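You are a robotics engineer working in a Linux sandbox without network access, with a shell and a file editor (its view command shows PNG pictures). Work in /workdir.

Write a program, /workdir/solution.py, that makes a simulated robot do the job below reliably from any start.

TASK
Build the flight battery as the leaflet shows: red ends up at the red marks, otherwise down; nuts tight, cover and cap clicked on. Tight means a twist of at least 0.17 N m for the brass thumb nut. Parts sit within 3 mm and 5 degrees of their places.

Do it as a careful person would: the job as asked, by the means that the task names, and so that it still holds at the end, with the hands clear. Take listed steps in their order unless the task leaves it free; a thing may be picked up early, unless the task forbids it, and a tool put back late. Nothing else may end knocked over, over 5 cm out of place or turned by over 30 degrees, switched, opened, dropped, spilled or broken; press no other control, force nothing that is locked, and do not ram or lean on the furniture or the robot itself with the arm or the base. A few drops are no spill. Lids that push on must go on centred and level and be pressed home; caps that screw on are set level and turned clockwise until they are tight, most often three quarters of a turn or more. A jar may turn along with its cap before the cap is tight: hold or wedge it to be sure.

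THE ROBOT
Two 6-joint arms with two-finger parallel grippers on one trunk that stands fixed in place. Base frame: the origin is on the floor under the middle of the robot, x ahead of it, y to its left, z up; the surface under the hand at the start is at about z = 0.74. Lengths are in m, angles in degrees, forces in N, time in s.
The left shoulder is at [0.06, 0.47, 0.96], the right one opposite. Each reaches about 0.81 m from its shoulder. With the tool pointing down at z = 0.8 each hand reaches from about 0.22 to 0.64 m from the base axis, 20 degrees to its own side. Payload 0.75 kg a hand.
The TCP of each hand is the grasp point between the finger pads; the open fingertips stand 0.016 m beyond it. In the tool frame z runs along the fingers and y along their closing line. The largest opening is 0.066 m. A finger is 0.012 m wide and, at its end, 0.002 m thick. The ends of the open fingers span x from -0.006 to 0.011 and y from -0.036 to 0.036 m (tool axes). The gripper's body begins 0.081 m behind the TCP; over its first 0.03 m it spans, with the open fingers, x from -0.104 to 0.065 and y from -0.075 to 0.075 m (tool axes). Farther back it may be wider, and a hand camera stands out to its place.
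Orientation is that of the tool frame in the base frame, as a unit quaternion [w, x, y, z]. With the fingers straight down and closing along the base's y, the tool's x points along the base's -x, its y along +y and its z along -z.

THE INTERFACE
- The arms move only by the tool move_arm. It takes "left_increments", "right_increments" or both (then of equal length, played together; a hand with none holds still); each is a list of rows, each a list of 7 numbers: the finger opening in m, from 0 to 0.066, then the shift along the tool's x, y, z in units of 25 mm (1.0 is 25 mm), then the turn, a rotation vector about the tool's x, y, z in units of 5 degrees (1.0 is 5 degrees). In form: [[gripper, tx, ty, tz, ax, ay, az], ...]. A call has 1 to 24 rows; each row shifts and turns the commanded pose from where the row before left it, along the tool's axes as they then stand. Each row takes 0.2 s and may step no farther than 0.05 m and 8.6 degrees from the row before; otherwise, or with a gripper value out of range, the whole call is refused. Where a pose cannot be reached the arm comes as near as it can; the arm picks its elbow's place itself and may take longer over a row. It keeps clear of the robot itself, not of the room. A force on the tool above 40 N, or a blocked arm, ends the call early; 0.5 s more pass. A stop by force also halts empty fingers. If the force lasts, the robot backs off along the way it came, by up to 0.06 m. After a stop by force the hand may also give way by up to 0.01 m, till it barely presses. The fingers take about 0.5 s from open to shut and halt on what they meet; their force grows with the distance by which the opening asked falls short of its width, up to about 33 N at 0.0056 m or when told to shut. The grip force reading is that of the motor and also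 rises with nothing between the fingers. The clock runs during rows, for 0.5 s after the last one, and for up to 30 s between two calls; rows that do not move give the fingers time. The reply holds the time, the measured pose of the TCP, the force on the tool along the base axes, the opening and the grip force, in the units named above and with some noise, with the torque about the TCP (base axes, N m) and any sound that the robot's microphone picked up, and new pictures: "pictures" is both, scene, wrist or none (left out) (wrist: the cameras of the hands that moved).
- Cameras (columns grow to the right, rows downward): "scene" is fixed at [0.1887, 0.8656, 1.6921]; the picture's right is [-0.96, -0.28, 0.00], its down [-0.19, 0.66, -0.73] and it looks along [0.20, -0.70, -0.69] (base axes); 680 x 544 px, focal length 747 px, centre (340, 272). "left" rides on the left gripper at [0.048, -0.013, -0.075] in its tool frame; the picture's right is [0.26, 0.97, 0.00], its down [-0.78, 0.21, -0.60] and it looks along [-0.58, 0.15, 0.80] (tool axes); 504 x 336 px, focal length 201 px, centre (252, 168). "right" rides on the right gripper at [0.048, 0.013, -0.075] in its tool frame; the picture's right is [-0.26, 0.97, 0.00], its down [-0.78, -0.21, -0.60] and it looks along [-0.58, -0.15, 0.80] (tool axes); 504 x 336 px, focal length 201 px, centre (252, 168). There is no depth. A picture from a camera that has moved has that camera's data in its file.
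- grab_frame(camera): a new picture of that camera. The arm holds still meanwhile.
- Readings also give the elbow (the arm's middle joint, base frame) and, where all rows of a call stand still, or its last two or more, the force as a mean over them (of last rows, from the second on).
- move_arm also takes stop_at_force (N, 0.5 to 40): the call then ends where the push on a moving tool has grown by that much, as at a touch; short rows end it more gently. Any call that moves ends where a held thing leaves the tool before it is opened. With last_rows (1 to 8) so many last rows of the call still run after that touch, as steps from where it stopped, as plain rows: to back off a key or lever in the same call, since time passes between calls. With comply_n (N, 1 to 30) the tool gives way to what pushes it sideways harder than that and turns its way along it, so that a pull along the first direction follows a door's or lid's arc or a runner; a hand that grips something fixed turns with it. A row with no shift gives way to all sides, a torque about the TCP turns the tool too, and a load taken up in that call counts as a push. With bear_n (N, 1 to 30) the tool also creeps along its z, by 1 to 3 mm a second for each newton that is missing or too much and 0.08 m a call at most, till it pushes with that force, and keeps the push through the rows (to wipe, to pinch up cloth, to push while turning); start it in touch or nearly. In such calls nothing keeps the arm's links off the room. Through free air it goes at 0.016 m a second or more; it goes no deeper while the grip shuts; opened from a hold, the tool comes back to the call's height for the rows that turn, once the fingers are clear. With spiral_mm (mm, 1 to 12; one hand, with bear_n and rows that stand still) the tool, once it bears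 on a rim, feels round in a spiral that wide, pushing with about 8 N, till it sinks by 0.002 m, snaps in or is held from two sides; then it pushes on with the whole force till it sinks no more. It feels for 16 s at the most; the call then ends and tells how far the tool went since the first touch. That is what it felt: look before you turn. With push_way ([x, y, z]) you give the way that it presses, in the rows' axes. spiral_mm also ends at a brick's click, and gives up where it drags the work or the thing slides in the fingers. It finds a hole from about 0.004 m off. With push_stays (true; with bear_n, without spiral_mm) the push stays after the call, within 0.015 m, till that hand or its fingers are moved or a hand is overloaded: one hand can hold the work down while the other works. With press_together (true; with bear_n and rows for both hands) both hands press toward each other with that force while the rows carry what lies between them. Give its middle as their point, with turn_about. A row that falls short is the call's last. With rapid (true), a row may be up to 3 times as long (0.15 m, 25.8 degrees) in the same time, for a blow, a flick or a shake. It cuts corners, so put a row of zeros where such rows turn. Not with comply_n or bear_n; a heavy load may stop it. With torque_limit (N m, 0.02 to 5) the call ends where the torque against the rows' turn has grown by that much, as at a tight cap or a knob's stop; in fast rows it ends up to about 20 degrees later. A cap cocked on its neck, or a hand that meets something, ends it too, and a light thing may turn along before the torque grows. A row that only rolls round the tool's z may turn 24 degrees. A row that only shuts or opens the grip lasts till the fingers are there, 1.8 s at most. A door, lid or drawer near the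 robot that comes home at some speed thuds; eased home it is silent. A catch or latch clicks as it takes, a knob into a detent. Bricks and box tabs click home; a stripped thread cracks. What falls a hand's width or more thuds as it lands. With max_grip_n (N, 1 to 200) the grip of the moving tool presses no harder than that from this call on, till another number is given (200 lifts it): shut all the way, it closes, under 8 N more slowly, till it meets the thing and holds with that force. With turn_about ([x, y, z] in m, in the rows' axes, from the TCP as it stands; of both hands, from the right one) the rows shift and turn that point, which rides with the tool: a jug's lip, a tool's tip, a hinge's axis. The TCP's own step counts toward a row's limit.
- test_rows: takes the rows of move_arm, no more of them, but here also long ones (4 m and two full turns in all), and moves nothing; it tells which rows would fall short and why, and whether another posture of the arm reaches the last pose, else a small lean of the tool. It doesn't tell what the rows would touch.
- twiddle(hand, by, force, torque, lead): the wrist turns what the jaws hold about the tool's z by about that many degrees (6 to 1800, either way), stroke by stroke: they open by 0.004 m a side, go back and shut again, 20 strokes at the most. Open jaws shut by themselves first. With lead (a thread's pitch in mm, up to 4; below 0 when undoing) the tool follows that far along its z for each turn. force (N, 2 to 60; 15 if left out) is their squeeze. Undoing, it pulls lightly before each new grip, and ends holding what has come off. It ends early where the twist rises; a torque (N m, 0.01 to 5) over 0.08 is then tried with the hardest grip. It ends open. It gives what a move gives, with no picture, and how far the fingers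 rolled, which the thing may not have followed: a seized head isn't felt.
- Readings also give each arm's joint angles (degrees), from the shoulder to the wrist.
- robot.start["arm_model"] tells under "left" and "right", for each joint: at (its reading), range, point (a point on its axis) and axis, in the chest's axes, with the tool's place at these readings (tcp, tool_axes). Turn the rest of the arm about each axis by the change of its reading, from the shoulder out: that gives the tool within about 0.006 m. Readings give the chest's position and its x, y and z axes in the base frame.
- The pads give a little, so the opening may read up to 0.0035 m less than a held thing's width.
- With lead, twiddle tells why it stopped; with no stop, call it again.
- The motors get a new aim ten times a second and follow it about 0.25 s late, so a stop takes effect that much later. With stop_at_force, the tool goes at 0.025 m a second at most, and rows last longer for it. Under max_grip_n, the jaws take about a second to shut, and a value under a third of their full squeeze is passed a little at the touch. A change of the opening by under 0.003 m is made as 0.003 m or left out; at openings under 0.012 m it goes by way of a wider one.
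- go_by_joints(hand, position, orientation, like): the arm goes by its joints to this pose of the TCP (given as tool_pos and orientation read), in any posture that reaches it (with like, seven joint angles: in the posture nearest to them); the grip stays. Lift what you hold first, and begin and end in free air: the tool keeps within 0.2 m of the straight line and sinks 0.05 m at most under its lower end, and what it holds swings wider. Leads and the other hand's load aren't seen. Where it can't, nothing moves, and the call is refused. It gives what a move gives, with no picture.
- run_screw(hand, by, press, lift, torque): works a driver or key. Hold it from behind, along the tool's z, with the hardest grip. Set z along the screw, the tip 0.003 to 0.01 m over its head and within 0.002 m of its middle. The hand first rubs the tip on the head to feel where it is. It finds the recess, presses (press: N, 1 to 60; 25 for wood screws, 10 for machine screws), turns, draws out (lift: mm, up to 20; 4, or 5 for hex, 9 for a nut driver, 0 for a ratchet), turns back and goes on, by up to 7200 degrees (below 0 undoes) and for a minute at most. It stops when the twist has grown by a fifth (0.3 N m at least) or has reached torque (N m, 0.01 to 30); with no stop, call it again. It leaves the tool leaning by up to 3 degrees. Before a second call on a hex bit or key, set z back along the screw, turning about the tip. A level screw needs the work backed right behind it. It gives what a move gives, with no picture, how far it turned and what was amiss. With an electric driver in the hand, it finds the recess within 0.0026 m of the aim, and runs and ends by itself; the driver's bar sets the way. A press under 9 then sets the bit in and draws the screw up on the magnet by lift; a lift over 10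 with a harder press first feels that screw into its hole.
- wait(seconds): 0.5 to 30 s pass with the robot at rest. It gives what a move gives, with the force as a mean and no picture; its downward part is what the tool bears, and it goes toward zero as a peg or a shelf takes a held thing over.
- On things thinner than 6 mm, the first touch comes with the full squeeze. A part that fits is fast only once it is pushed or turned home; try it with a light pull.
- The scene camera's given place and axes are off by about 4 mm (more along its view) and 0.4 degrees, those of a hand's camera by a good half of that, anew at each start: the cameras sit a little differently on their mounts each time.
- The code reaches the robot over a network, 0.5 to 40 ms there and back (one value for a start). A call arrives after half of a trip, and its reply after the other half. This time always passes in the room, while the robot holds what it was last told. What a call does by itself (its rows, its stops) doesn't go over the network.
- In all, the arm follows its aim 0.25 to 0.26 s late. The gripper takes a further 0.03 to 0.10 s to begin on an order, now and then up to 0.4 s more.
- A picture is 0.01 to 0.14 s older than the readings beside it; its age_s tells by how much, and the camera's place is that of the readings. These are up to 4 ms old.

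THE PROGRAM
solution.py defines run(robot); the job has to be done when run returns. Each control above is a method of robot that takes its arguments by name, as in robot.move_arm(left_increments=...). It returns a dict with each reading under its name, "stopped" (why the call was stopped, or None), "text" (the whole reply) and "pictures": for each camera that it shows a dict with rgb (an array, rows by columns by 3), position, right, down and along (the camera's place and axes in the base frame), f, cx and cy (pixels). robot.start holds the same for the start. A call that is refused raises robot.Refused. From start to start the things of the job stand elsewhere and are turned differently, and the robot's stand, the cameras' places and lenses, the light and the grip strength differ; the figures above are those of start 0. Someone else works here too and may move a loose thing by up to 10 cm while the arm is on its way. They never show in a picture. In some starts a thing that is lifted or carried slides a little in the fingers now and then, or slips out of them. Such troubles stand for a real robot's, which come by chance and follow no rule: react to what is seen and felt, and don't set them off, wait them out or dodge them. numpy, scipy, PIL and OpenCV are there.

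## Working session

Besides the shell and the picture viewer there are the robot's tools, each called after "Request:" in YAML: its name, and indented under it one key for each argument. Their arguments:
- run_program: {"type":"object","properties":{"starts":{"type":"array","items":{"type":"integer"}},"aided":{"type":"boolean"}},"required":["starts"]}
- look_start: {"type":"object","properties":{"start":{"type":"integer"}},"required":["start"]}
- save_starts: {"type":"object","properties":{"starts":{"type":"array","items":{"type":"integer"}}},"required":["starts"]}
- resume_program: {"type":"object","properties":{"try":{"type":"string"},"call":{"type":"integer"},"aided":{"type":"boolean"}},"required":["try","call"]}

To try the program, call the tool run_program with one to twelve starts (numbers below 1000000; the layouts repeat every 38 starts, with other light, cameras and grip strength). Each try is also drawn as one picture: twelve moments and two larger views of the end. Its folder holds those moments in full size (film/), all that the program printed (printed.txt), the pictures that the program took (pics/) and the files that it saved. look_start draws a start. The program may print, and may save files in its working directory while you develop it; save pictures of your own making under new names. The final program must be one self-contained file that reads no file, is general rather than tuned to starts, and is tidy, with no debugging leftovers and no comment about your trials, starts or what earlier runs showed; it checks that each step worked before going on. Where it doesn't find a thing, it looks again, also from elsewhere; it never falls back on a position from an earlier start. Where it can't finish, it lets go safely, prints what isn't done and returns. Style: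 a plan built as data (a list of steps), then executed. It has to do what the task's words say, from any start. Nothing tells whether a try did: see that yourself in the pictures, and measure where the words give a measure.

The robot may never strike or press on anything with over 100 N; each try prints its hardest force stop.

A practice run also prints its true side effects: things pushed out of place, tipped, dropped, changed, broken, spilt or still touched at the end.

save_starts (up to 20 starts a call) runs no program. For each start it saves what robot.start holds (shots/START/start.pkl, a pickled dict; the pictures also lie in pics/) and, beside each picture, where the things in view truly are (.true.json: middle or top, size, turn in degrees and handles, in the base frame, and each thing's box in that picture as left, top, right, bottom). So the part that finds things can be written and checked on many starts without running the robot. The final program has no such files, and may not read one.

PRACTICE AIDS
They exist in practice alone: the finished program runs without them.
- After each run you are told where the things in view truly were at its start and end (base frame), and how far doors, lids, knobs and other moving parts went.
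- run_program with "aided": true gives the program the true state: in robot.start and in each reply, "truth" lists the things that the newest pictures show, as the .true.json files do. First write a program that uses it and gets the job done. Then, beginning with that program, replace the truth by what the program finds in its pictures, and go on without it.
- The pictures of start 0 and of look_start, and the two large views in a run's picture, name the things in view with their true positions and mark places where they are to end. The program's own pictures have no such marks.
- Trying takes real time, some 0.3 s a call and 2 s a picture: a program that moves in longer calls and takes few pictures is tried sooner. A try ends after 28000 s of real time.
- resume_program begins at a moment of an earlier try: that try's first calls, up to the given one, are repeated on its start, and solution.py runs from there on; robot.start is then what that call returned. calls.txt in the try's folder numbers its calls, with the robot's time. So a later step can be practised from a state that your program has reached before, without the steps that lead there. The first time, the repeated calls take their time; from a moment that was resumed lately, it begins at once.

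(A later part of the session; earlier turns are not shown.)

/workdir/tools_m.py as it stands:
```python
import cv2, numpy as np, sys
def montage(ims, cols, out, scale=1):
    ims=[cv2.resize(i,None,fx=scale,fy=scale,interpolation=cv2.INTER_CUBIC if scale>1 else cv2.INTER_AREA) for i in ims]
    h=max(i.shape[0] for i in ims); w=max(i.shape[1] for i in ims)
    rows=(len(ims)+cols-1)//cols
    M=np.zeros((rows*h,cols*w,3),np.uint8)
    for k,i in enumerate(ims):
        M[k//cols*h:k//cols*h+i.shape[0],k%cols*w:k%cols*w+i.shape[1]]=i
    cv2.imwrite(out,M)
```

View /workdir/v/a.png

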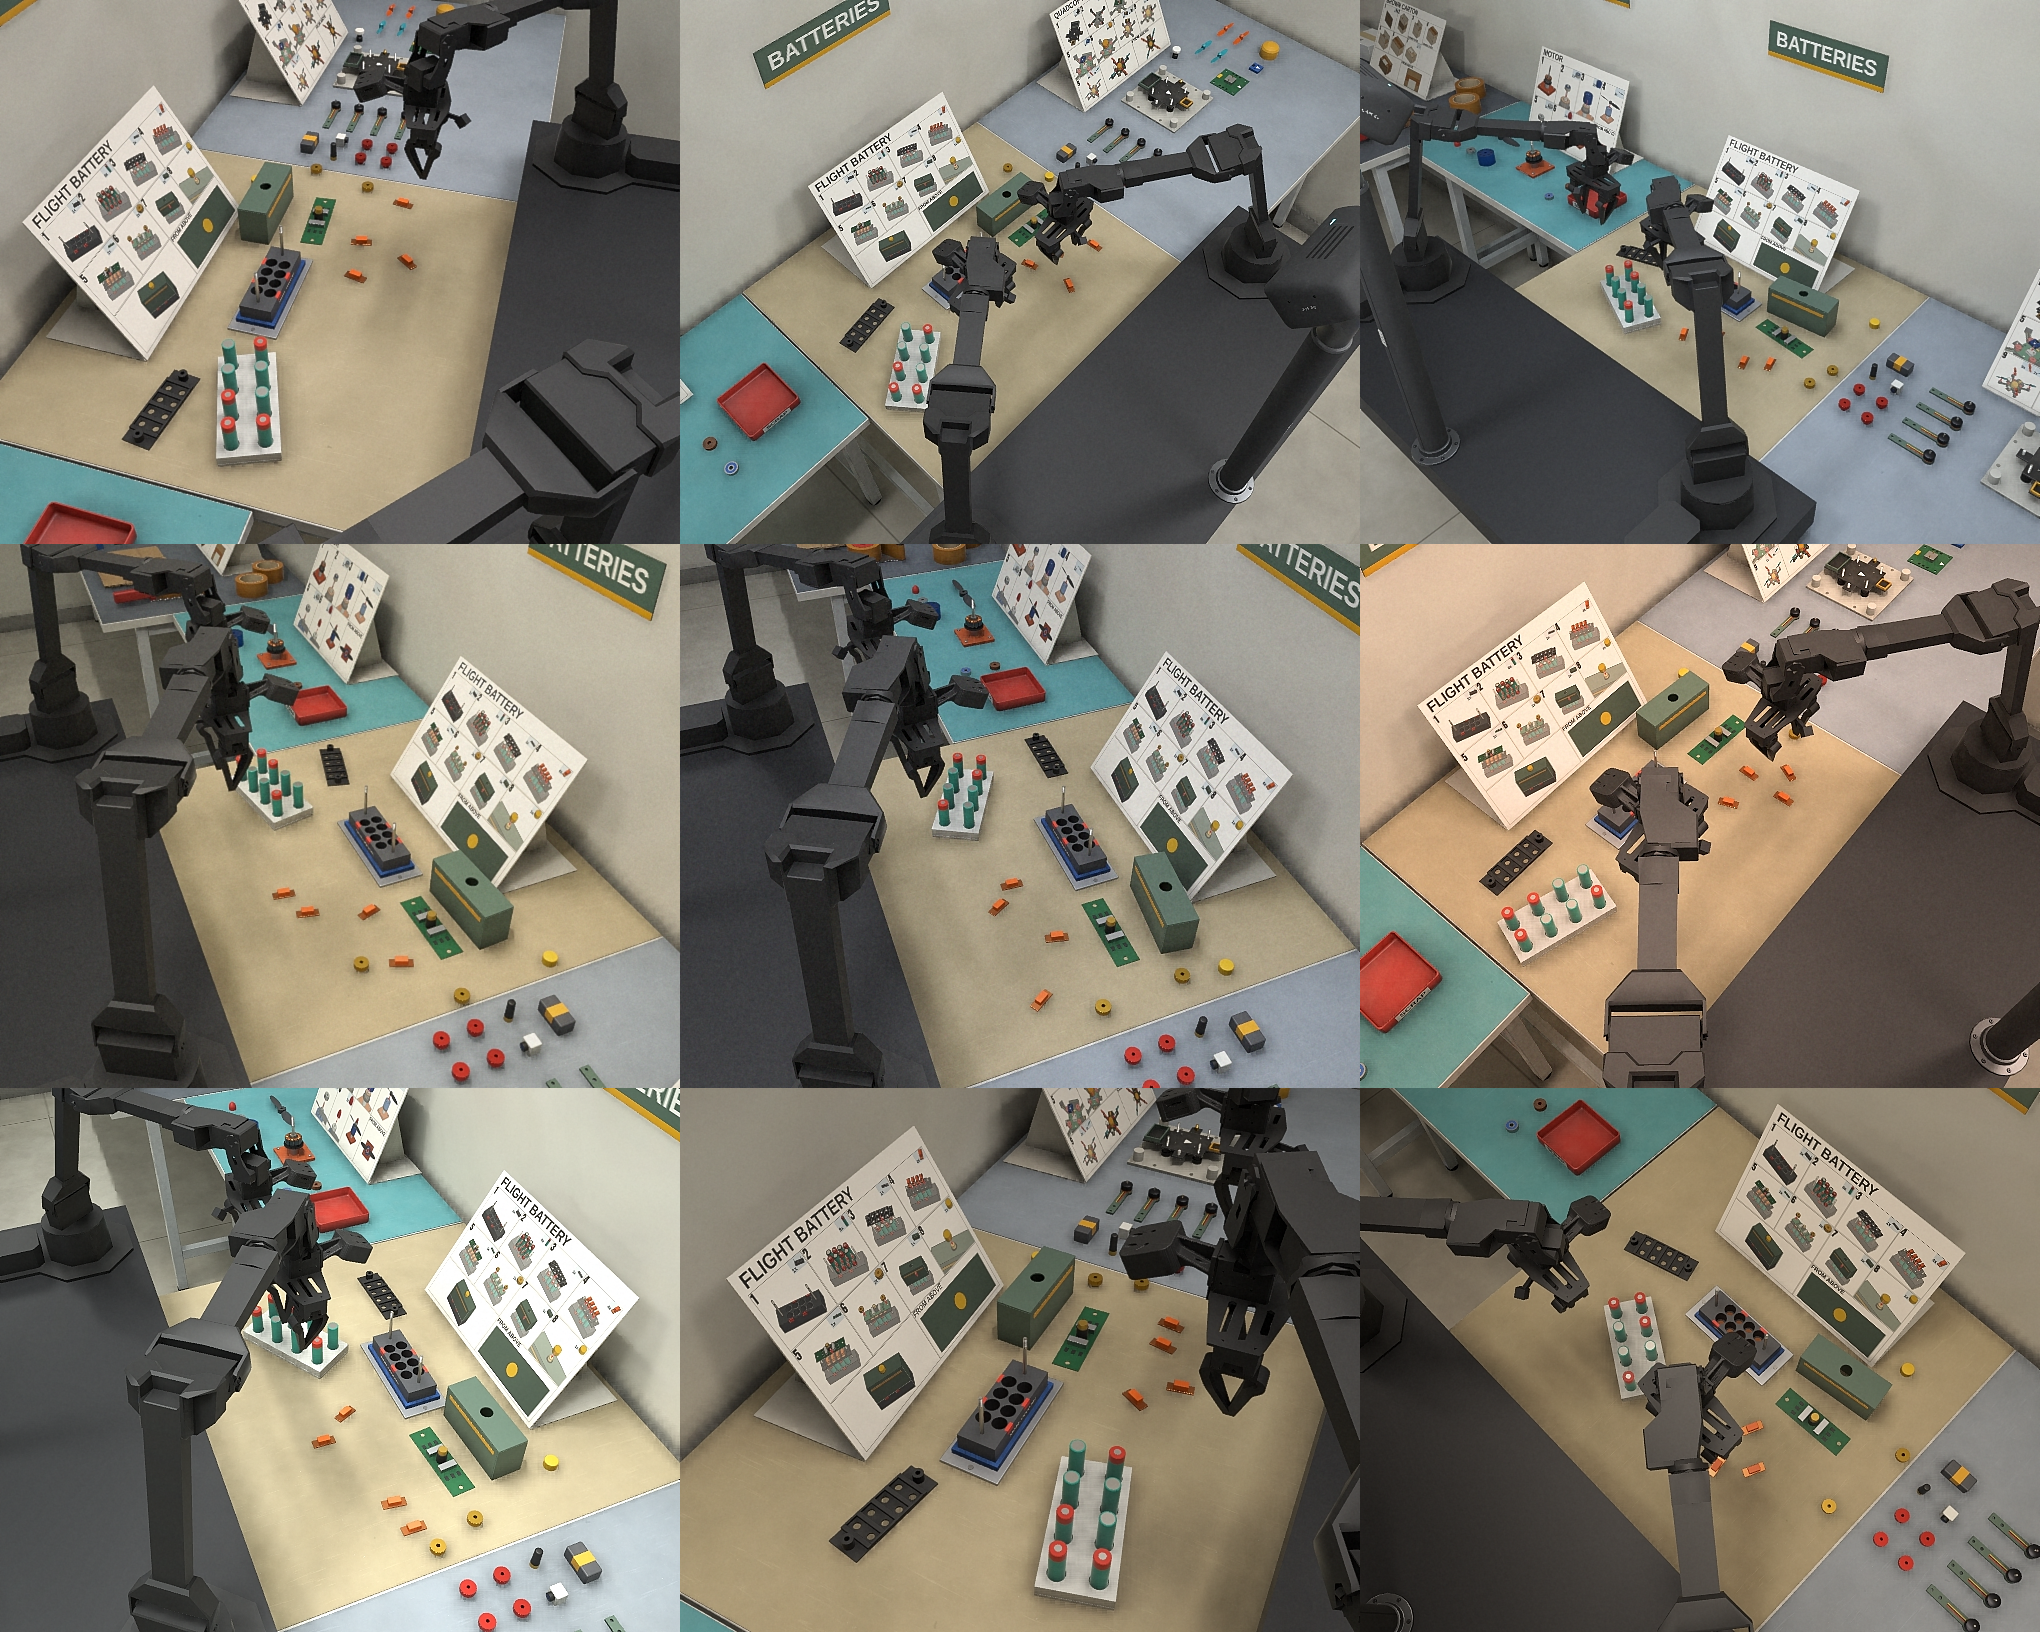

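View /workdir/v/b.png

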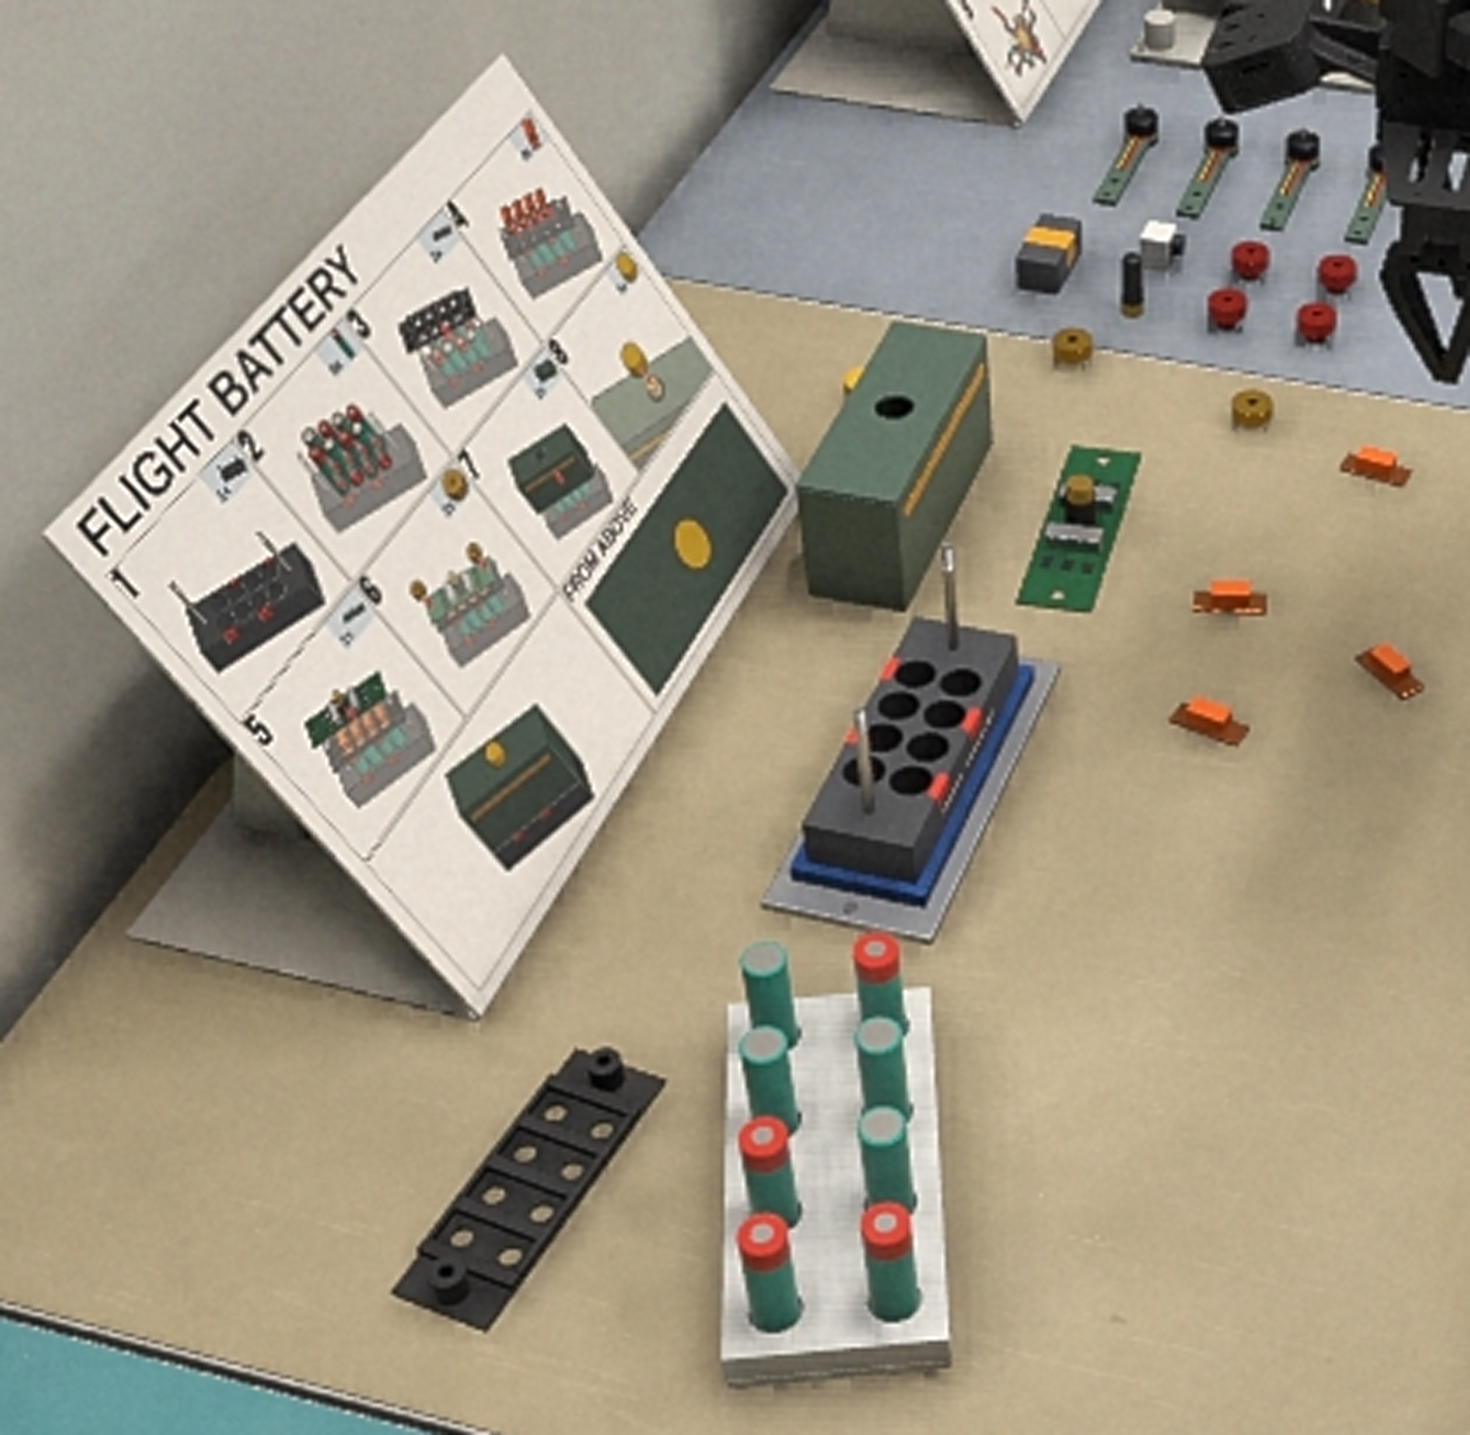

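```bash
cd /workdir; cat > solution.py <<'E'
import numpy as np, time
from scipy.spatial.transform import Rotation as Ro
def qR(q): return Ro.from_quat([q[1],q[2],q[3],q[0]]).as_matrix()
def Rq(R):
    q=Ro.from_matrix(R).as_quat(); return [q[3],q[0],q[1],q[2]]
DOWN=np.diag([-1.,1,-1])
def rot(ax,deg): return Ro.from_euler(ax,deg,degrees=True).as_matrix()
class Arm:
    def __init__(s,robot,side):
        s.r=robot;s.side=side;s.read(robot.start);s.cp=s.p.copy();s.cR=s.R.copy();s.g=0.066
    def read(s,o):
        s.o=o;s.p=np.array(o[s.side+'_tool_pos']);s.R=qR(o[s.side+'_orientation'])
    def go(s,p,R,pics=None,**kw):
        p=np.array(p,float)
        rv=Ro.from_matrix(s.cR.T@R).as_rotvec()
        n=int(max(np.linalg.norm(p-s.cp)/0.035,np.degrees(np.linalg.norm(rv))/7))+1
        rows=[];p0=s.cp.copy()
        for i in range(n):
            d=s.cR.T@((p-p0)/n)
            rows.append([s.g,*(d/0.025),*(np.degrees(rv)/n/5)])
            s.cR=s.cR@Ro.from_rotvec(rv/n).as_matrix()
        s.cp=p
        rows+= [[s.g,0,0,0,0,0,0]]*2
        t=time.time()
        while rows:
            k={'pictures':pics} if pics and len(rows)<=24 else {}
            o=s.r.move_arm(**{s.side+'_increments':[list(map(float,r)) for r in rows[:24]]},**k,**kw);rows=rows[24:]
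        s.read(o)
        print(s.side,'cmd',p,'err',np.round((s.p-p)*1000,1),np.round(np.degrees(Ro.from_matrix(s.R@R.T).as_rotvec()),2),o['stopped'],'t',o['time_s'],'real',round(time.time()-t,2),o[s.side+'_force'],o[s.side+'_joint angles'])
        return o
def run(robot):
    print(robot.start.get('truth'))
    print([a for a in dir(robot) if not a.startswith('_')])
    R=Arm(robot,'right');L=Arm(robot,'left')
    o=R.go([0.45,-0.1,0.98],DOWN,'wrist');print(o['text'])
    R.go([0.62,-0.1,1.0],DOWN,'wrist')
    R.go([0.66,-0.05,0.98],rot('y',-10)@DOWN,'wrist')
    R.go([0.68,0.0,0.98],rot('y',-20)@DOWN,'wrist')
    R.go([0.60,0.0,0.93],DOWN,'wrist')
    R.go([0.56,0.0,0.89],DOWN,'wrist')
    o=R.go([0.52,0.0,0.87],DOWN,'both');print(o['text'], o.get('truth'))
    R.go([0.52,-0.24,0.87],DOWN,'wrist')
    R.go([0.52,-0.25,0.82],DOWN,'wrist')
    R.go([0.42,-0.2,0.80],DOWN,'wrist')
    R.go([0.5,-0.38,0.80],DOWN,'wrist')
    R.go([0.62,-0.36,0.9],DOWN,'wrist')
    R.go([0.4,-0.36,1.0],DOWN)
    L.go([0.45,0.3,0.95],DOWN,'wrist')
    L.go([0.48,0.22,0.87],DOWN,'wrist')
    L.go([0.62,0.26,0.87],DOWN,'wrist')
    L.go([0.62,0.26,0.80],DOWN,'wrist')
    L.go([0.62,0.26,0.9],DOWN)
    L.go([0.55,0.05,0.9],DOWN,'wrist')
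E
```

```text
(no output)
```

Request:
run_program:
  starts: [0]
  aided: true

```text
start 0: the program ran to its end; ended at 31 s after 19 calls; force stops 0; side effects: none; picture: runs/003_start0/film.png
truly, at the start (base frame, m): round cell middle [0.47, 0.285, 0.781], turned 112.0 degrees; round cell middle [0.517, 0.304, 0.781], turned 112.0 degrees; round cell middle [0.489, 0.239, 0.781], turned 112.0 degrees; round cell middle [0.536, 0.257, 0.781], turned 112.0 degrees; round cell middle [0.508, 0.192, 0.781], turned 112.0 degrees; round cell middle [0.554, 0.211, 0.781], turned 112.0 degrees; round cell middle [0.527, 0.146, 0.781], turned 112.0 degrees; round cell middle [0.573, 0.165, 0.781], turned 112.0 degrees; link frame middle [0.654, 0.259, 0.748], turned -97.0 degrees; copper link middle [0.441, -0.114, 0.746], turned -103.0 degrees; copper link middle [0.456, -0.213, 0.746], turned -78.0 degrees; copper link middle [0.357, -0.18, 0.746], turned -128.0 degrees; copper link middle [0.404, -0.354, 0.746], turned -99.0 degrees; balance board middle [0.557, -0.256, 0.756], turned -85.0 degrees; brass thumb nut middle [0.487, -0.383, 0.747], turned -71.0 degrees; brass thumb nut middle [0.612, -0.416, 0.747], turned -109.0 degrees
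truly, at the end (base frame, m): round cell middle [0.47, 0.285, 0.781], turned 112.0 degrees; round cell middle [0.517, 0.304, 0.781], turned 112.0 degrees; round cell middle [0.489, 0.239, 0.781], turned 112.0 degrees; round cell middle [0.536, 0.257, 0.781], turned 112.0 degrees; round cell middle [0.508, 0.192, 0.781], turned 112.0 degrees; round cell middle [0.554, 0.211, 0.781], turned 112.0 degrees; round cell middle [0.527, 0.146, 0.781], turned 112.0 degrees; round cell middle [0.573, 0.165, 0.781], turned 112.0 degrees; link frame middle [0.654, 0.259, 0.748], turned -97.0 degrees; copper link middle [0.441, -0.114, 0.746], turned -103.0 degrees; copper link middle [0.456, -0.213, 0.746], turned -78.0 degrees; copper link middle [0.357, -0.18, 0.746], turned -128.0 degrees; copper link middle [0.404, -0.354, 0.746], turned -99.0 degrees; balance board middle [0.557, -0.256, 0.756], turned -85.0 degrees; brass thumb nut middle [0.487, -0.383, 0.747], turned -71.0 degrees; brass thumb nut middle [0.612, -0.416, 0.747], turned -109.0 degrees
size': [0.016, 0.041, 0.013], 'yaw': -128.0, 'tilt': 0, 'foot_top_z': [0.74, 0.753]}, {'name': 'copper link', 'centre': [0.404, -0.354, 0.746], 'size': [0.016, 0.041, 0.013], 'yaw': -99.0, 'tilt': 0, 'foot_top_z': [0.74, 0.753]}, {'name': 'balance board', 'centre': [0.557, -0.256, 0.756], 'size': [0.148, 0.044, 0.033], 'yaw': -85.0, 'tilt': 0, 'foot_top_z': [0.74, 0.773]}, {'name': 'brass thumb nut', 'centre': [0.487, -0.383, 0.747], 'size': [0.025, 0.025, 0.014], 'yaw': -71.0, 'tilt': 0, 'foot_top_z': [0.74, 0.754]}, {'name': 'brass thumb nut', 'centre': [0.612, -0.416, 0.747], 'size': [0.025, 0.025, 0.014], 'yaw': -109.0, 'tilt': 0, 'foot_top_z': [0.74, 0.754]}]
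right cmd [ 0.52 -0.24  0.87] err [-221.4  -95.6   60.5] [ 0.69 19.34 -0.12] None t 10.8 real 1.44 [5.3, 3.7, 0.3] [23.4, 1.4, 0.0, 116.4, 8.4, 80.0, 20.7]
right cmd [ 0.52 -0.25  0.82] err [-237.2  -94.9   66.4] [ 0.92 18.53  0.12] None t 12.2 real 0.98 [0.1, 2.3, 2.6] [23.1, 2.4, 0.0, 124.8, 8.5, 69.8, 18.7]
right cmd [ 0.42 -0.2   0.8 ] err [-238.  -97.  100.] [ 0.58 18.75  0.23] None t 13.9 real 1.04 [5.9, 3.1, -1.2] [42.5, -9.2, 0.0, 135.3, 14.0, 68.3, 35.4]
right cmd [ 0.5  -0.38  0.8 ] err [-247.   -93.    70.8] [ 1.27 19.23  0.  ] None t 16.0 real 1.21 [-5.2, 0.9, 0.7] [-1.6, -3.9, 0.0, 136.7, 0.8, 66.4, -2.1]
right cmd [ 0.62 -0.36  0.9 ] err [-220.6  -96.5   25.4] [ 1.15 19.23  0.23] None t 17.9 real 1.18 [-8.3, -0.9, -0.4] [1.3, 14.2, 0.0, 99.8, 1.6, 85.2, 0.7]
right cmd [ 0.4  -0.36  1.  ] err [-174.3  -99.1   89.7] [ 1.15 19.23  0.12] None t 20.2 real 1.05 [3.0, -1.5, -0.8] [1.7, -24.0, 0.0, 110.2, 1.8, 113.1, 2.0]
left cmd [0.45 0.3  0.95] err [-1.5  3.1 -7.2] [ 1.38  0.57 -0.23] None t 23.7 real 2.04 [-8.1, 4.1, -1.6] [23.7, 16.1, 0.0, 91.3, -1.0, 73.8, 23.7]
left cmd [0.48 0.22 0.87] err [-1.1  7.4 -7.5] [ 1.6   0.57 -0.23] None t 25.5 real 1.3 [-8.4, 6.7, 0.8] [30.5, 32.9, 0.0, 80.2, -1.1, 68.4, 30.7]
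left cmd [0.62 0.26 0.87] err [-3.7  1.8 -6.7] [1.38 0.34 0.  ] None t 27.5 real 1.34 [-7.7, 2.5, 0.9] [20.9, 67.1, 0.0, 15.1, -1.1, 98.7, 20.7]
left cmd [0.62 0.26 0.8 ] err [ 2.   1.1 -6. ] [1.26 0.23 0.  ] None t 28.9 real 0.93 [2.9, -1.5, 2.8] [20.8, 69.6, 0.0, 23.3, -1.1, 87.8, 20.8]
left cmd [0.62 0.26 0.9 ] err [ -3.6   2.7 -62.8] [1.83 1.37 0.11] None t 29.8 real 0.47 [-2.9, 1.5, -1.8] [20.8, 69.6, 0.0, 15.0, -1.1, 97.4, 20.7]
left cmd [0.55 0.05 0.9 ] err [ 51.6 173.5 -59.5] [ 1.72  0.92 -0.34] None t 30.7 real 1.0 [-2.3, 0.8, 0.2] [24.9, 70.2, 0.0, 13.3, -1.2, 98.1, 24.2]
```

```bash
cd /workdir; ls runs/003_start0 runs/003_start0/*/; cut -c1-1200 runs/003_start0/printed.txt | tail -n +2; cat runs/003_start0/calls.txt | cut -c1-200
```

```text
runs/003_start0:
calls.txt
film
film.png
pics
printed.txt
solution.py

runs/003_start0/film/:
00_0s.png
01_6s.png
02_6s.png
03_9s.png
04_14s.png
05_14s.png
06_20s.png
07_20s.png
08_25s.png
09_31s.png
10_31s.png
11_31s.png

runs/003_start0/pics/:
000_left.json
000_left.png
000_right.json
000_right.png
000_scene.json
000_scene.png
001_right.json
001_right.png
002_right.json
002_right.png
003_right.json
003_right.png
004_right.json
004_right.png
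005_right.json
005_right.png
007_right.json
007_right.png
008_right.json
008_right.png
008_scene.json
008_scene.png
009_right.json
009_right.png
010_right.json
010_right.png
011_right.json
011_right.png
013_right.json
013_right.png
014_right.json
014_right.png
017_left.json
017_left.png
018_left.json
018_left.png
020_left.json
020_left.png
021_left.json
021_left.png
023_left.json
023_left.png
['Refused', 'start']
right cmd [ 0.45 -0.1   0.98] err [-0.1 -1.2  2.5] [ 0.11  0.23 -0.11] None t 1.7 real 1.17 [-11.6, -10.9, -3.8] [43.3, 40.0, 0.0, 44.2, 0.3, 95.9, 43.4]
time_s: 1.7
left_tool_pos: [0.3166, 0.7254, 1.0107]
left_orientation: [-0.01, -0.001, 1.0, -0.01]
left_force: [-2.5, -1.5, -1.2]
left_mean force: [-2.26, -1.92, -1.58]
left_wrist_torque: [0.05, -0.05, -0.02]
left_grip_width: 0.066
left_finger_force: 0.1
left_joint angles: [-44.8, 2.3, 0.0, 96.8, -0.1, 82.6, -44.7]
left_elbow: [0.1111, 0.5201, 1.2572]
right_tool_pos: [0.4499, -0.1012, 0.9825]
right_orientation: [-0.002, 0.001, 1.0, 0.001]
right_force: [-11.6, -10.9, -3.8]
right_mean force: [-11.09, -9.99, -3.7]
right_wrist_torque: [-0.03, -0.09, -0.13]
right_grip_width: 0.066
right_finger_force: 0.0
right_joint angles: [43.3, 40.0, 0.0, 44.2, 0.3, 95.9, 43.4]
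right_elbow: [0.233, -0.306, 1.1522]
right joints allow a turn about the tool's z of: [130.0, -210.0]
chest position: [0.0, 0.0002, 0.9601]
chest axes: [[1.0, 0.0, 0.0], [0.0, 1.0, 0.0], [0.0, 0.0, 1.0]]
right cmd [ 0.62 -0.1   1.  ] err [-135.1    0.    -8.5] [ 0.92 -0.57 -0.23] None t 2.8 real 0.98 [-0.4, 0.1, 2.2] [40.9, 55.1, 0.0, 13.7, 0.4, 110.2, 41.3]
right cmd [ 0.66 -0.05  0.98] err [-175.2  -49.9    5.8] [ 0.48  9.89 -0.19] None t 3.5 real 0.9 [-3.8, -3.3, 0.7] [40.9, 55.8, 0.0, 13.5, 0.4, 110.4, 41.2]
right cmd [0.68 0.   0.98] err [-193.1  -99.6    5.3] [ 0.51 19.43 -0.26] None t 4.2 real 0.66 [-2.3, -2.6, 2.1] [41.0, 56.2, 0.0, 12.7, 0.0, 110.3, 41.2]
right cmd [0.6  0.   0.93] err [-205.5  -98.5   25.1] [-0.35 19.81 -0.12] None t 5.9 real 1.06 [-3.0, -2.8, -4.2] [42.8, 43.1, 0.0, 46.0, 13.6, 105.5, 44.9]
right cmd [0.56 0.   0.89] err [-217.2  -95.4   41.7] [-0.46 19.58  0.12] None t 7.2 real 1.05 [10.7, 10.8, -0.1] [47.1, 34.4, 0.0, 66.0, 14.0, 93.5, 46.0]
right cmd [0.52 0.   0.87] err [-221.9  -96.9   56.8] [-0.46 19.45  0.12] None t 8.5 real 1.14 [9.1, 9.8, -0.9] [50.9, 28.2, 0.0, 77.5, 14.7, 87.3, 48.3]
time_s: 8.5
left_tool_pos: [0.3168, 0.7255, 1.011]
left_orientation: [-0.01, -0.001, 1.0, -0.01]
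left_force: [-1.0, -1.5, -0.4]
left_mean force: [-1.37, -1.28, -0.55]
left_wrist_torque: [0.0, -0.07, -0.01]
left_grip_width: 0.066
left_finger_force: 0.1
left_joint angles: [-44.8, 2.3, 0.0, 96.7, -0.1, 82.7, -44.7]
left_elbow: [0.1111, 0.5201, 1.2572]
right_tool_pos: [0.2981, -0.0969, 0.9268]
right_orientation: [-0.169, -0.001, 0.986, -0.004]
right_force: [9.1, 9.8, -0.9]
right_mean force: [8.12, 9.32, -0.71]
right_wrist_torque: [-0.08, 0.01, 0.16]
right_grip_width: 0.066
right_finger_force: 0.1
right_joint angles: [50.9, 28.2, 0.0, 77.5, 14.7, 87.3, 48.3]
right_elbow: [0.182, -0.3188, 1.1962]
right joints allow a turn about the tool's z of: [120.0, -220.0]
chest position: [0.0, 0.0002, 0.9601]
chest axes: [[1.0, 0.0, 0.0], [0.0, 1.0, 0.0], [0.0, 0.0, 1.0]] [{'name': 'round cell', 'centre': [0.47, 0.285, 0.781], 'size': [0.021, 0.021, 0.07], 'yaw': 112.0, 'tilt': 0, 'foot_top_z': [0.746, 0.816]}, {'name': 'round cell', 'centre': [0.517, 0.304, 0.781], 'size': [0.021, 0.021, 0.07], 'yaw': 112.0, 'tilt': 0, 'foot_top_z': [0.746, 0.816]}, {'name': 'round cell', 'centre': [0.489, 0.239, 0.781], 'size': [0.021, 0.021, 0.07], 'yaw': 112.0, 'tilt': 180, 'foot_top_z': [0.746, 0.816]}, {'name': 'round cell', 'centre': [0.536, 0.257, 0.781], 'size': [0.021, 0.021, 0.07], 'yaw': 112.0, 'tilt': 0, 'foot_top_z': [0.746, 0.816]}, {'name': 'round cell', 'centre': [0.508, 0.192, 0.781], 'size': [0.021, 0.021, 0.07], 'yaw': 112.0, 'tilt': 180, 'foot_top_z': [0.746, 0.816]}, {'name': 'round cell', 'centre': [0.554, 0.211, 0.781], 'size': [0.021, 0.021, 0.07], 'yaw': 112.0, 'tilt': 180, 'foot_top_z': [0.746, 0.816]}, {'name': 'round cell', 'centre': [0.527, 0.146, 0.781], 'size': [0.021, 0.021, 0.07], 'yaw': 112.0, 'tilt': 0, 'foot_top_z': [0.746, 0.816]}, {'name': 'round cell', 'centre':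 [0.573, 0.165, 0.781], 'size': [0.021, 0.021, 0.07], 'yaw': 112.0, 'tilt': 180, 'foot_top_z': [0.746, 0
right cmd [ 0.52 -0.24  0.87] err [-221.4  -95.6   60.5] [ 0.69 19.34 -0.12] None t 10.8 real 1.44 [5.3, 3.7, 0.3] [23.4, 1.4, 0.0, 116.4, 8.4, 80.0, 20.7]
right cmd [ 0.52 -0.25  0.82] err [-237.2  -94.9   66.4] [ 0.92 18.53  0.12] None t 12.2 real 0.98 [0.1, 2.3, 2.6] [23.1, 2.4, 0.0, 124.8, 8.5, 69.8, 18.7]
right cmd [ 0.42 -0.2   0.8 ] err [-238.  -97.  100.] [ 0.58 18.75  0.23] None t 13.9 real 1.04 [5.9, 3.1, -1.2] [42.5, -9.2, 0.0, 135.3, 14.0, 68.3, 35.4]
right cmd [ 0.5  -0.38  0.8 ] err [-247.   -93.    70.8] [ 1.27 19.23  0.  ] None t 16.0 real 1.21 [-5.2, 0.9, 0.7] [-1.6, -3.9, 0.0, 136.7, 0.8, 66.4, -2.1]
right cmd [ 0.62 -0.36  0.9 ] err [-220.6  -96.5   25.4] [ 1.15 19.23  0.23] None t 17.9 real 1.18 [-8.3, -0.9, -0.4] [1.3, 14.2, 0.0, 99.8, 1.6, 85.2, 0.7]
right cmd [ 0.4  -0.36  1.  ] err [-174.3  -99.1   89.7] [ 1.15 19.23  0.12] None t 20.2 real 1.05 [3.0, -1.5, -0.8] [1.7, -24.0, 0.0, 110.2, 1.8, 113.1, 2.0]
left cmd [0.45 0.3  0.95] err [-1.5  3.1 -7.2] [ 1.38  0.57 -0.23] None t 23.7 real 2.04 [-8.1, 4.1, -1.6] [23.7, 16.1, 0.0, 91.3, -1.0, 73.8, 23.7]
left cmd [0.48 0.22 0.87] err [-1.1  7.4 -7.5] [ 1.6   0.57 -0.23] None t 25.5 real 1.3 [-8.4, 6.7, 0.8] [30.5, 32.9, 0.0, 80.2, -1.1, 68.4, 30.7]
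left cmd [0.62 0.26 0.87] err [-3.7  1.8 -6.7] [1.38 0.34 0.  ] None t 27.5 real 1.34 [-7.7, 2.5, 0.9] [20.9, 67.1, 0.0, 15.1, -1.1, 98.7, 20.7]
left cmd [0.62 0.26 0.8 ] err [ 2.   1.1 -6. ] [1.26 0.23 0.  ] None t 28.9 real 0.93 [2.9, -1.5, 2.8] [20.8, 69.6, 0.0, 23.3, -1.1, 87.8, 20.8]
left cmd [0.62 0.26 0.9 ] err [ -3.6   2.7 -62.8] [1.83 1.37 0.11] None t 29.8 real 0.47 [-2.9, 1.5, -1.8] [20.8, 69.6, 0.0, 15.0, -1.1, 97.4, 20.7]
left cmd [0.55 0.05 0.9 ] err [ 51.6 173.5 -59.5] [ 1.72  0.92 -0.34] None t 30.7 real 1.0 [-2.3, 0.8, 0.2] [24.9, 70.2, 0.0, 13.3, -1.2, 98.1, 24.2]
1 1.7 s move_arm
2 2.8 s move_arm
3 3.5 s move_arm
4 4.2 s move_arm
5 5.9 s move_arm
6 7.2 s move_arm
7 8.5 s move_arm
8 10.8 s move_arm
9 12.2 s move_arm
10 13.9 s move_arm
11 16.0 s move_arm
12 17.9 s move_arm
13 20.2 s move_arm
14 23.7 s move_arm
15 25.5 s move_arm
16 27.5 s move_arm
17 28.9 s move_arm
18 29.8 s move_arm
19 30.7 s move_arm
```

View /workdir/runs/003_start0/film.png

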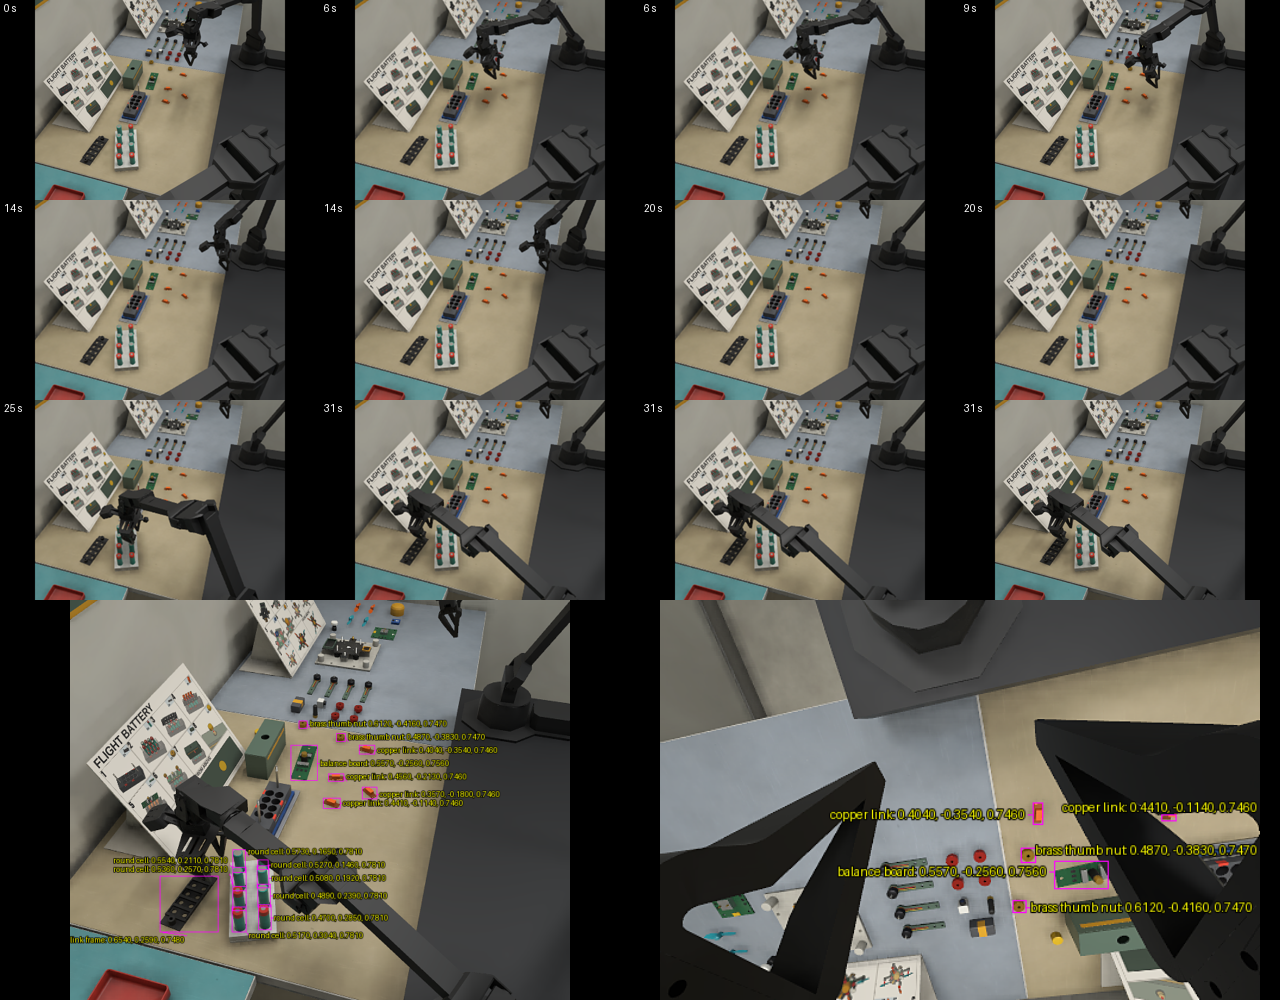

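Request:
save_starts:
  starts: [38,39,40,41,42,43,44,45,46,47,48,49,50,51,52,53,54,55,56,57]

```text
shots/38: start.pkl, pics/000_scene.true.json, pics/000_right.true.json, pics/000_left.true.json
shots/39: start.pkl, pics/000_scene.true.json, pics/000_right.true.json, pics/000_left.true.json
shots/40: start.pkl, pics/000_scene.true.json, pics/000_right.true.json, pics/000_left.true.json
shots/41: start.pkl, pics/000_scene.true.json, pics/000_right.true.json, pics/000_left.true.json
shots/42: start.pkl, pics/000_scene.true.json, pics/000_right.true.json, pics/000_left.true.json
shots/43: start.pkl, pics/000_scene.true.json, pics/000_right.true.json, pics/000_left.true.json
shots/44: start.pkl, pics/000_scene.true.json, pics/000_right.true.json, pics/000_left.true.json
shots/45: start.pkl, pics/000_scene.true.json, pics/000_right.true.json, pics/000_left.true.json
shots/46: start.pkl, pics/000_scene.true.json, pics/000_right.true.json, pics/000_left.true.json
shots/47: start.pkl, pics/000_scene.true.json, pics/000_right.true.json, pics/000_left.true.json
shots/48: start.pkl, pics/000_scene.true.json, pics/000_right.true.json, pics/000_left.true.json
shots/49: start.pkl, pics/000_scene.true.json, pics/000_right.true.json, pics/000_left.true.json
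shots/50: start.pkl, pics/000_scene.true.json, pics/000_right.true.json, pics/000_left.true.json
shots/51: start.pkl, pics/000_scene.true.json, pics/000_right.true.json, pics/000_left.true.json
shots/52: start.pkl, pics/000_scene.true.json, pics/000_right.true.json, pics/000_left.true.json
shots/53: start.pkl, pics/000_scene.true.json, pics/000_right.true.json, pics/000_left.true.json
shots/54: start.pkl, pics/000_scene.true.json, pics/000_right.true.json, pics/000_left.true.json
shots/55: start.pkl, pics/000_scene.true.json, pics/000_right.true.json, pics/000_left.true.json
shots/56: start.pkl, pics/000_scene.true.json, pics/000_right.true.json, pics/000_left.true.json
shots/57: start.pkl, pics/000_scene.true.json, pics/000_right.true.json, pics/000_left.true.json
```

```bash
cd /workdir; python3 -c "
import json,pickle,glob,numpy as np
from tools_m import *
al={}
for f in glob.glob('shots/*/pics/*.true.json'):
    s=int(f.split('/')[1])
    for t in json.load(open(f))['things']:
        al.setdefault(t['name'],{})[(s,)+tuple(t['centre'])]=t
for n,v in al.items():
    a=np.array([k[1:] for k in v]); y=[t['yaw'] for t in v.values()]
    print(n,len(v),list(v.values())[0]['size'],a.min(0),a.max(0),min(y),max(y), set().union(*[set(t) for t in v.values()]))
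    if len(v)<25: print([(k,t['yaw']) for k,t in sorted(v.items())])
ims=[]
for s in range(20):
    p=pickle.load(open(f'shots/{s}/start.pkl','rb'))['pictures']['scene']
    X,Y=np.meshgrid(np.arange(0.85,0.25,-0.00125),np.arange(0.45,-0.5,-0.00125),indexing='ij')
    P=np.stack([X,Y,X*0+0.745],-1)-p['position']
    z=P@p['along'];u=P@p['right']/z*p['f']+p['cx'];v=P@p['down']/z*p['f']+p['cy']
    im=cv2.remap(p['rgb'][...,::-1].copy(),u.astype('f4'),v.astype('f4'),cv2.INTER_CUBIC)
    for sy in (0.47,-0.47):
        for r in (0.6,0.7): cv2.circle(im,(int((0.45-sy)/0.00125),int((0.85-0.06)/0.00125)),int(r/0.00125),(0,0,255),1)
    cv2.putText(im,str(s),(5,25),0,1,(255,0,0),2)
    ims.append(im)
montage(ims,4,'v/a.png',0.66)
"
```

```text
round cell 320 [0.021, 0.021, 0.07] [0.325 0.007 0.781] [0.575 0.332 0.781] 55.0 129.0 {'name', 'tilt', 'size', 'foot_top_z', 'yaw', 'centre', 'box'}
link frame 40 [0.148, 0.049, 0.017] [0.533 0.175 0.748] [0.665 0.272 0.748] -124.0 -56.0 {'name', 'tilt', 'size', 'foot_top_z', 'yaw', 'centre', 'box'}
copper link 160 [0.016, 0.041, 0.013] [ 0.343 -0.367  0.746] [ 0.498 -0.059  0.746] -128.0 -51.0 {'name', 'tilt', 'size', 'foot_top_z', 'yaw', 'centre', 'box'}
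balance board 40 [0.148, 0.044, 0.033] [ 0.542 -0.265  0.756] [ 0.586 -0.229  0.756] -98.0 -85.0 {'name', 'tilt', 'size', 'foot_top_z', 'yaw', 'centre', 'box'}
brass thumb nut 78 [0.025, 0.025, 0.014] [ 0.421 -0.419  0.747] [ 0.738 -0.291  0.747] -120.0 -52.0 {'name', 'tilt', 'size', 'foot_top_z', 'yaw', 'centre'}
battery cover 2 [0.162, 0.058, 0.079] [ 0.632 -0.241  0.78 ] [ 0.656 -0.241  0.78 ] -95.0 -91.0 {'name', 'tilt', 'size', 'foot_top_z', 'yaw', 'centre', 'box'}
[((1, 0.632, -0.241, 0.78), -91.0), ((5, 0.656, -0.241, 0.78), -95.0)]
```

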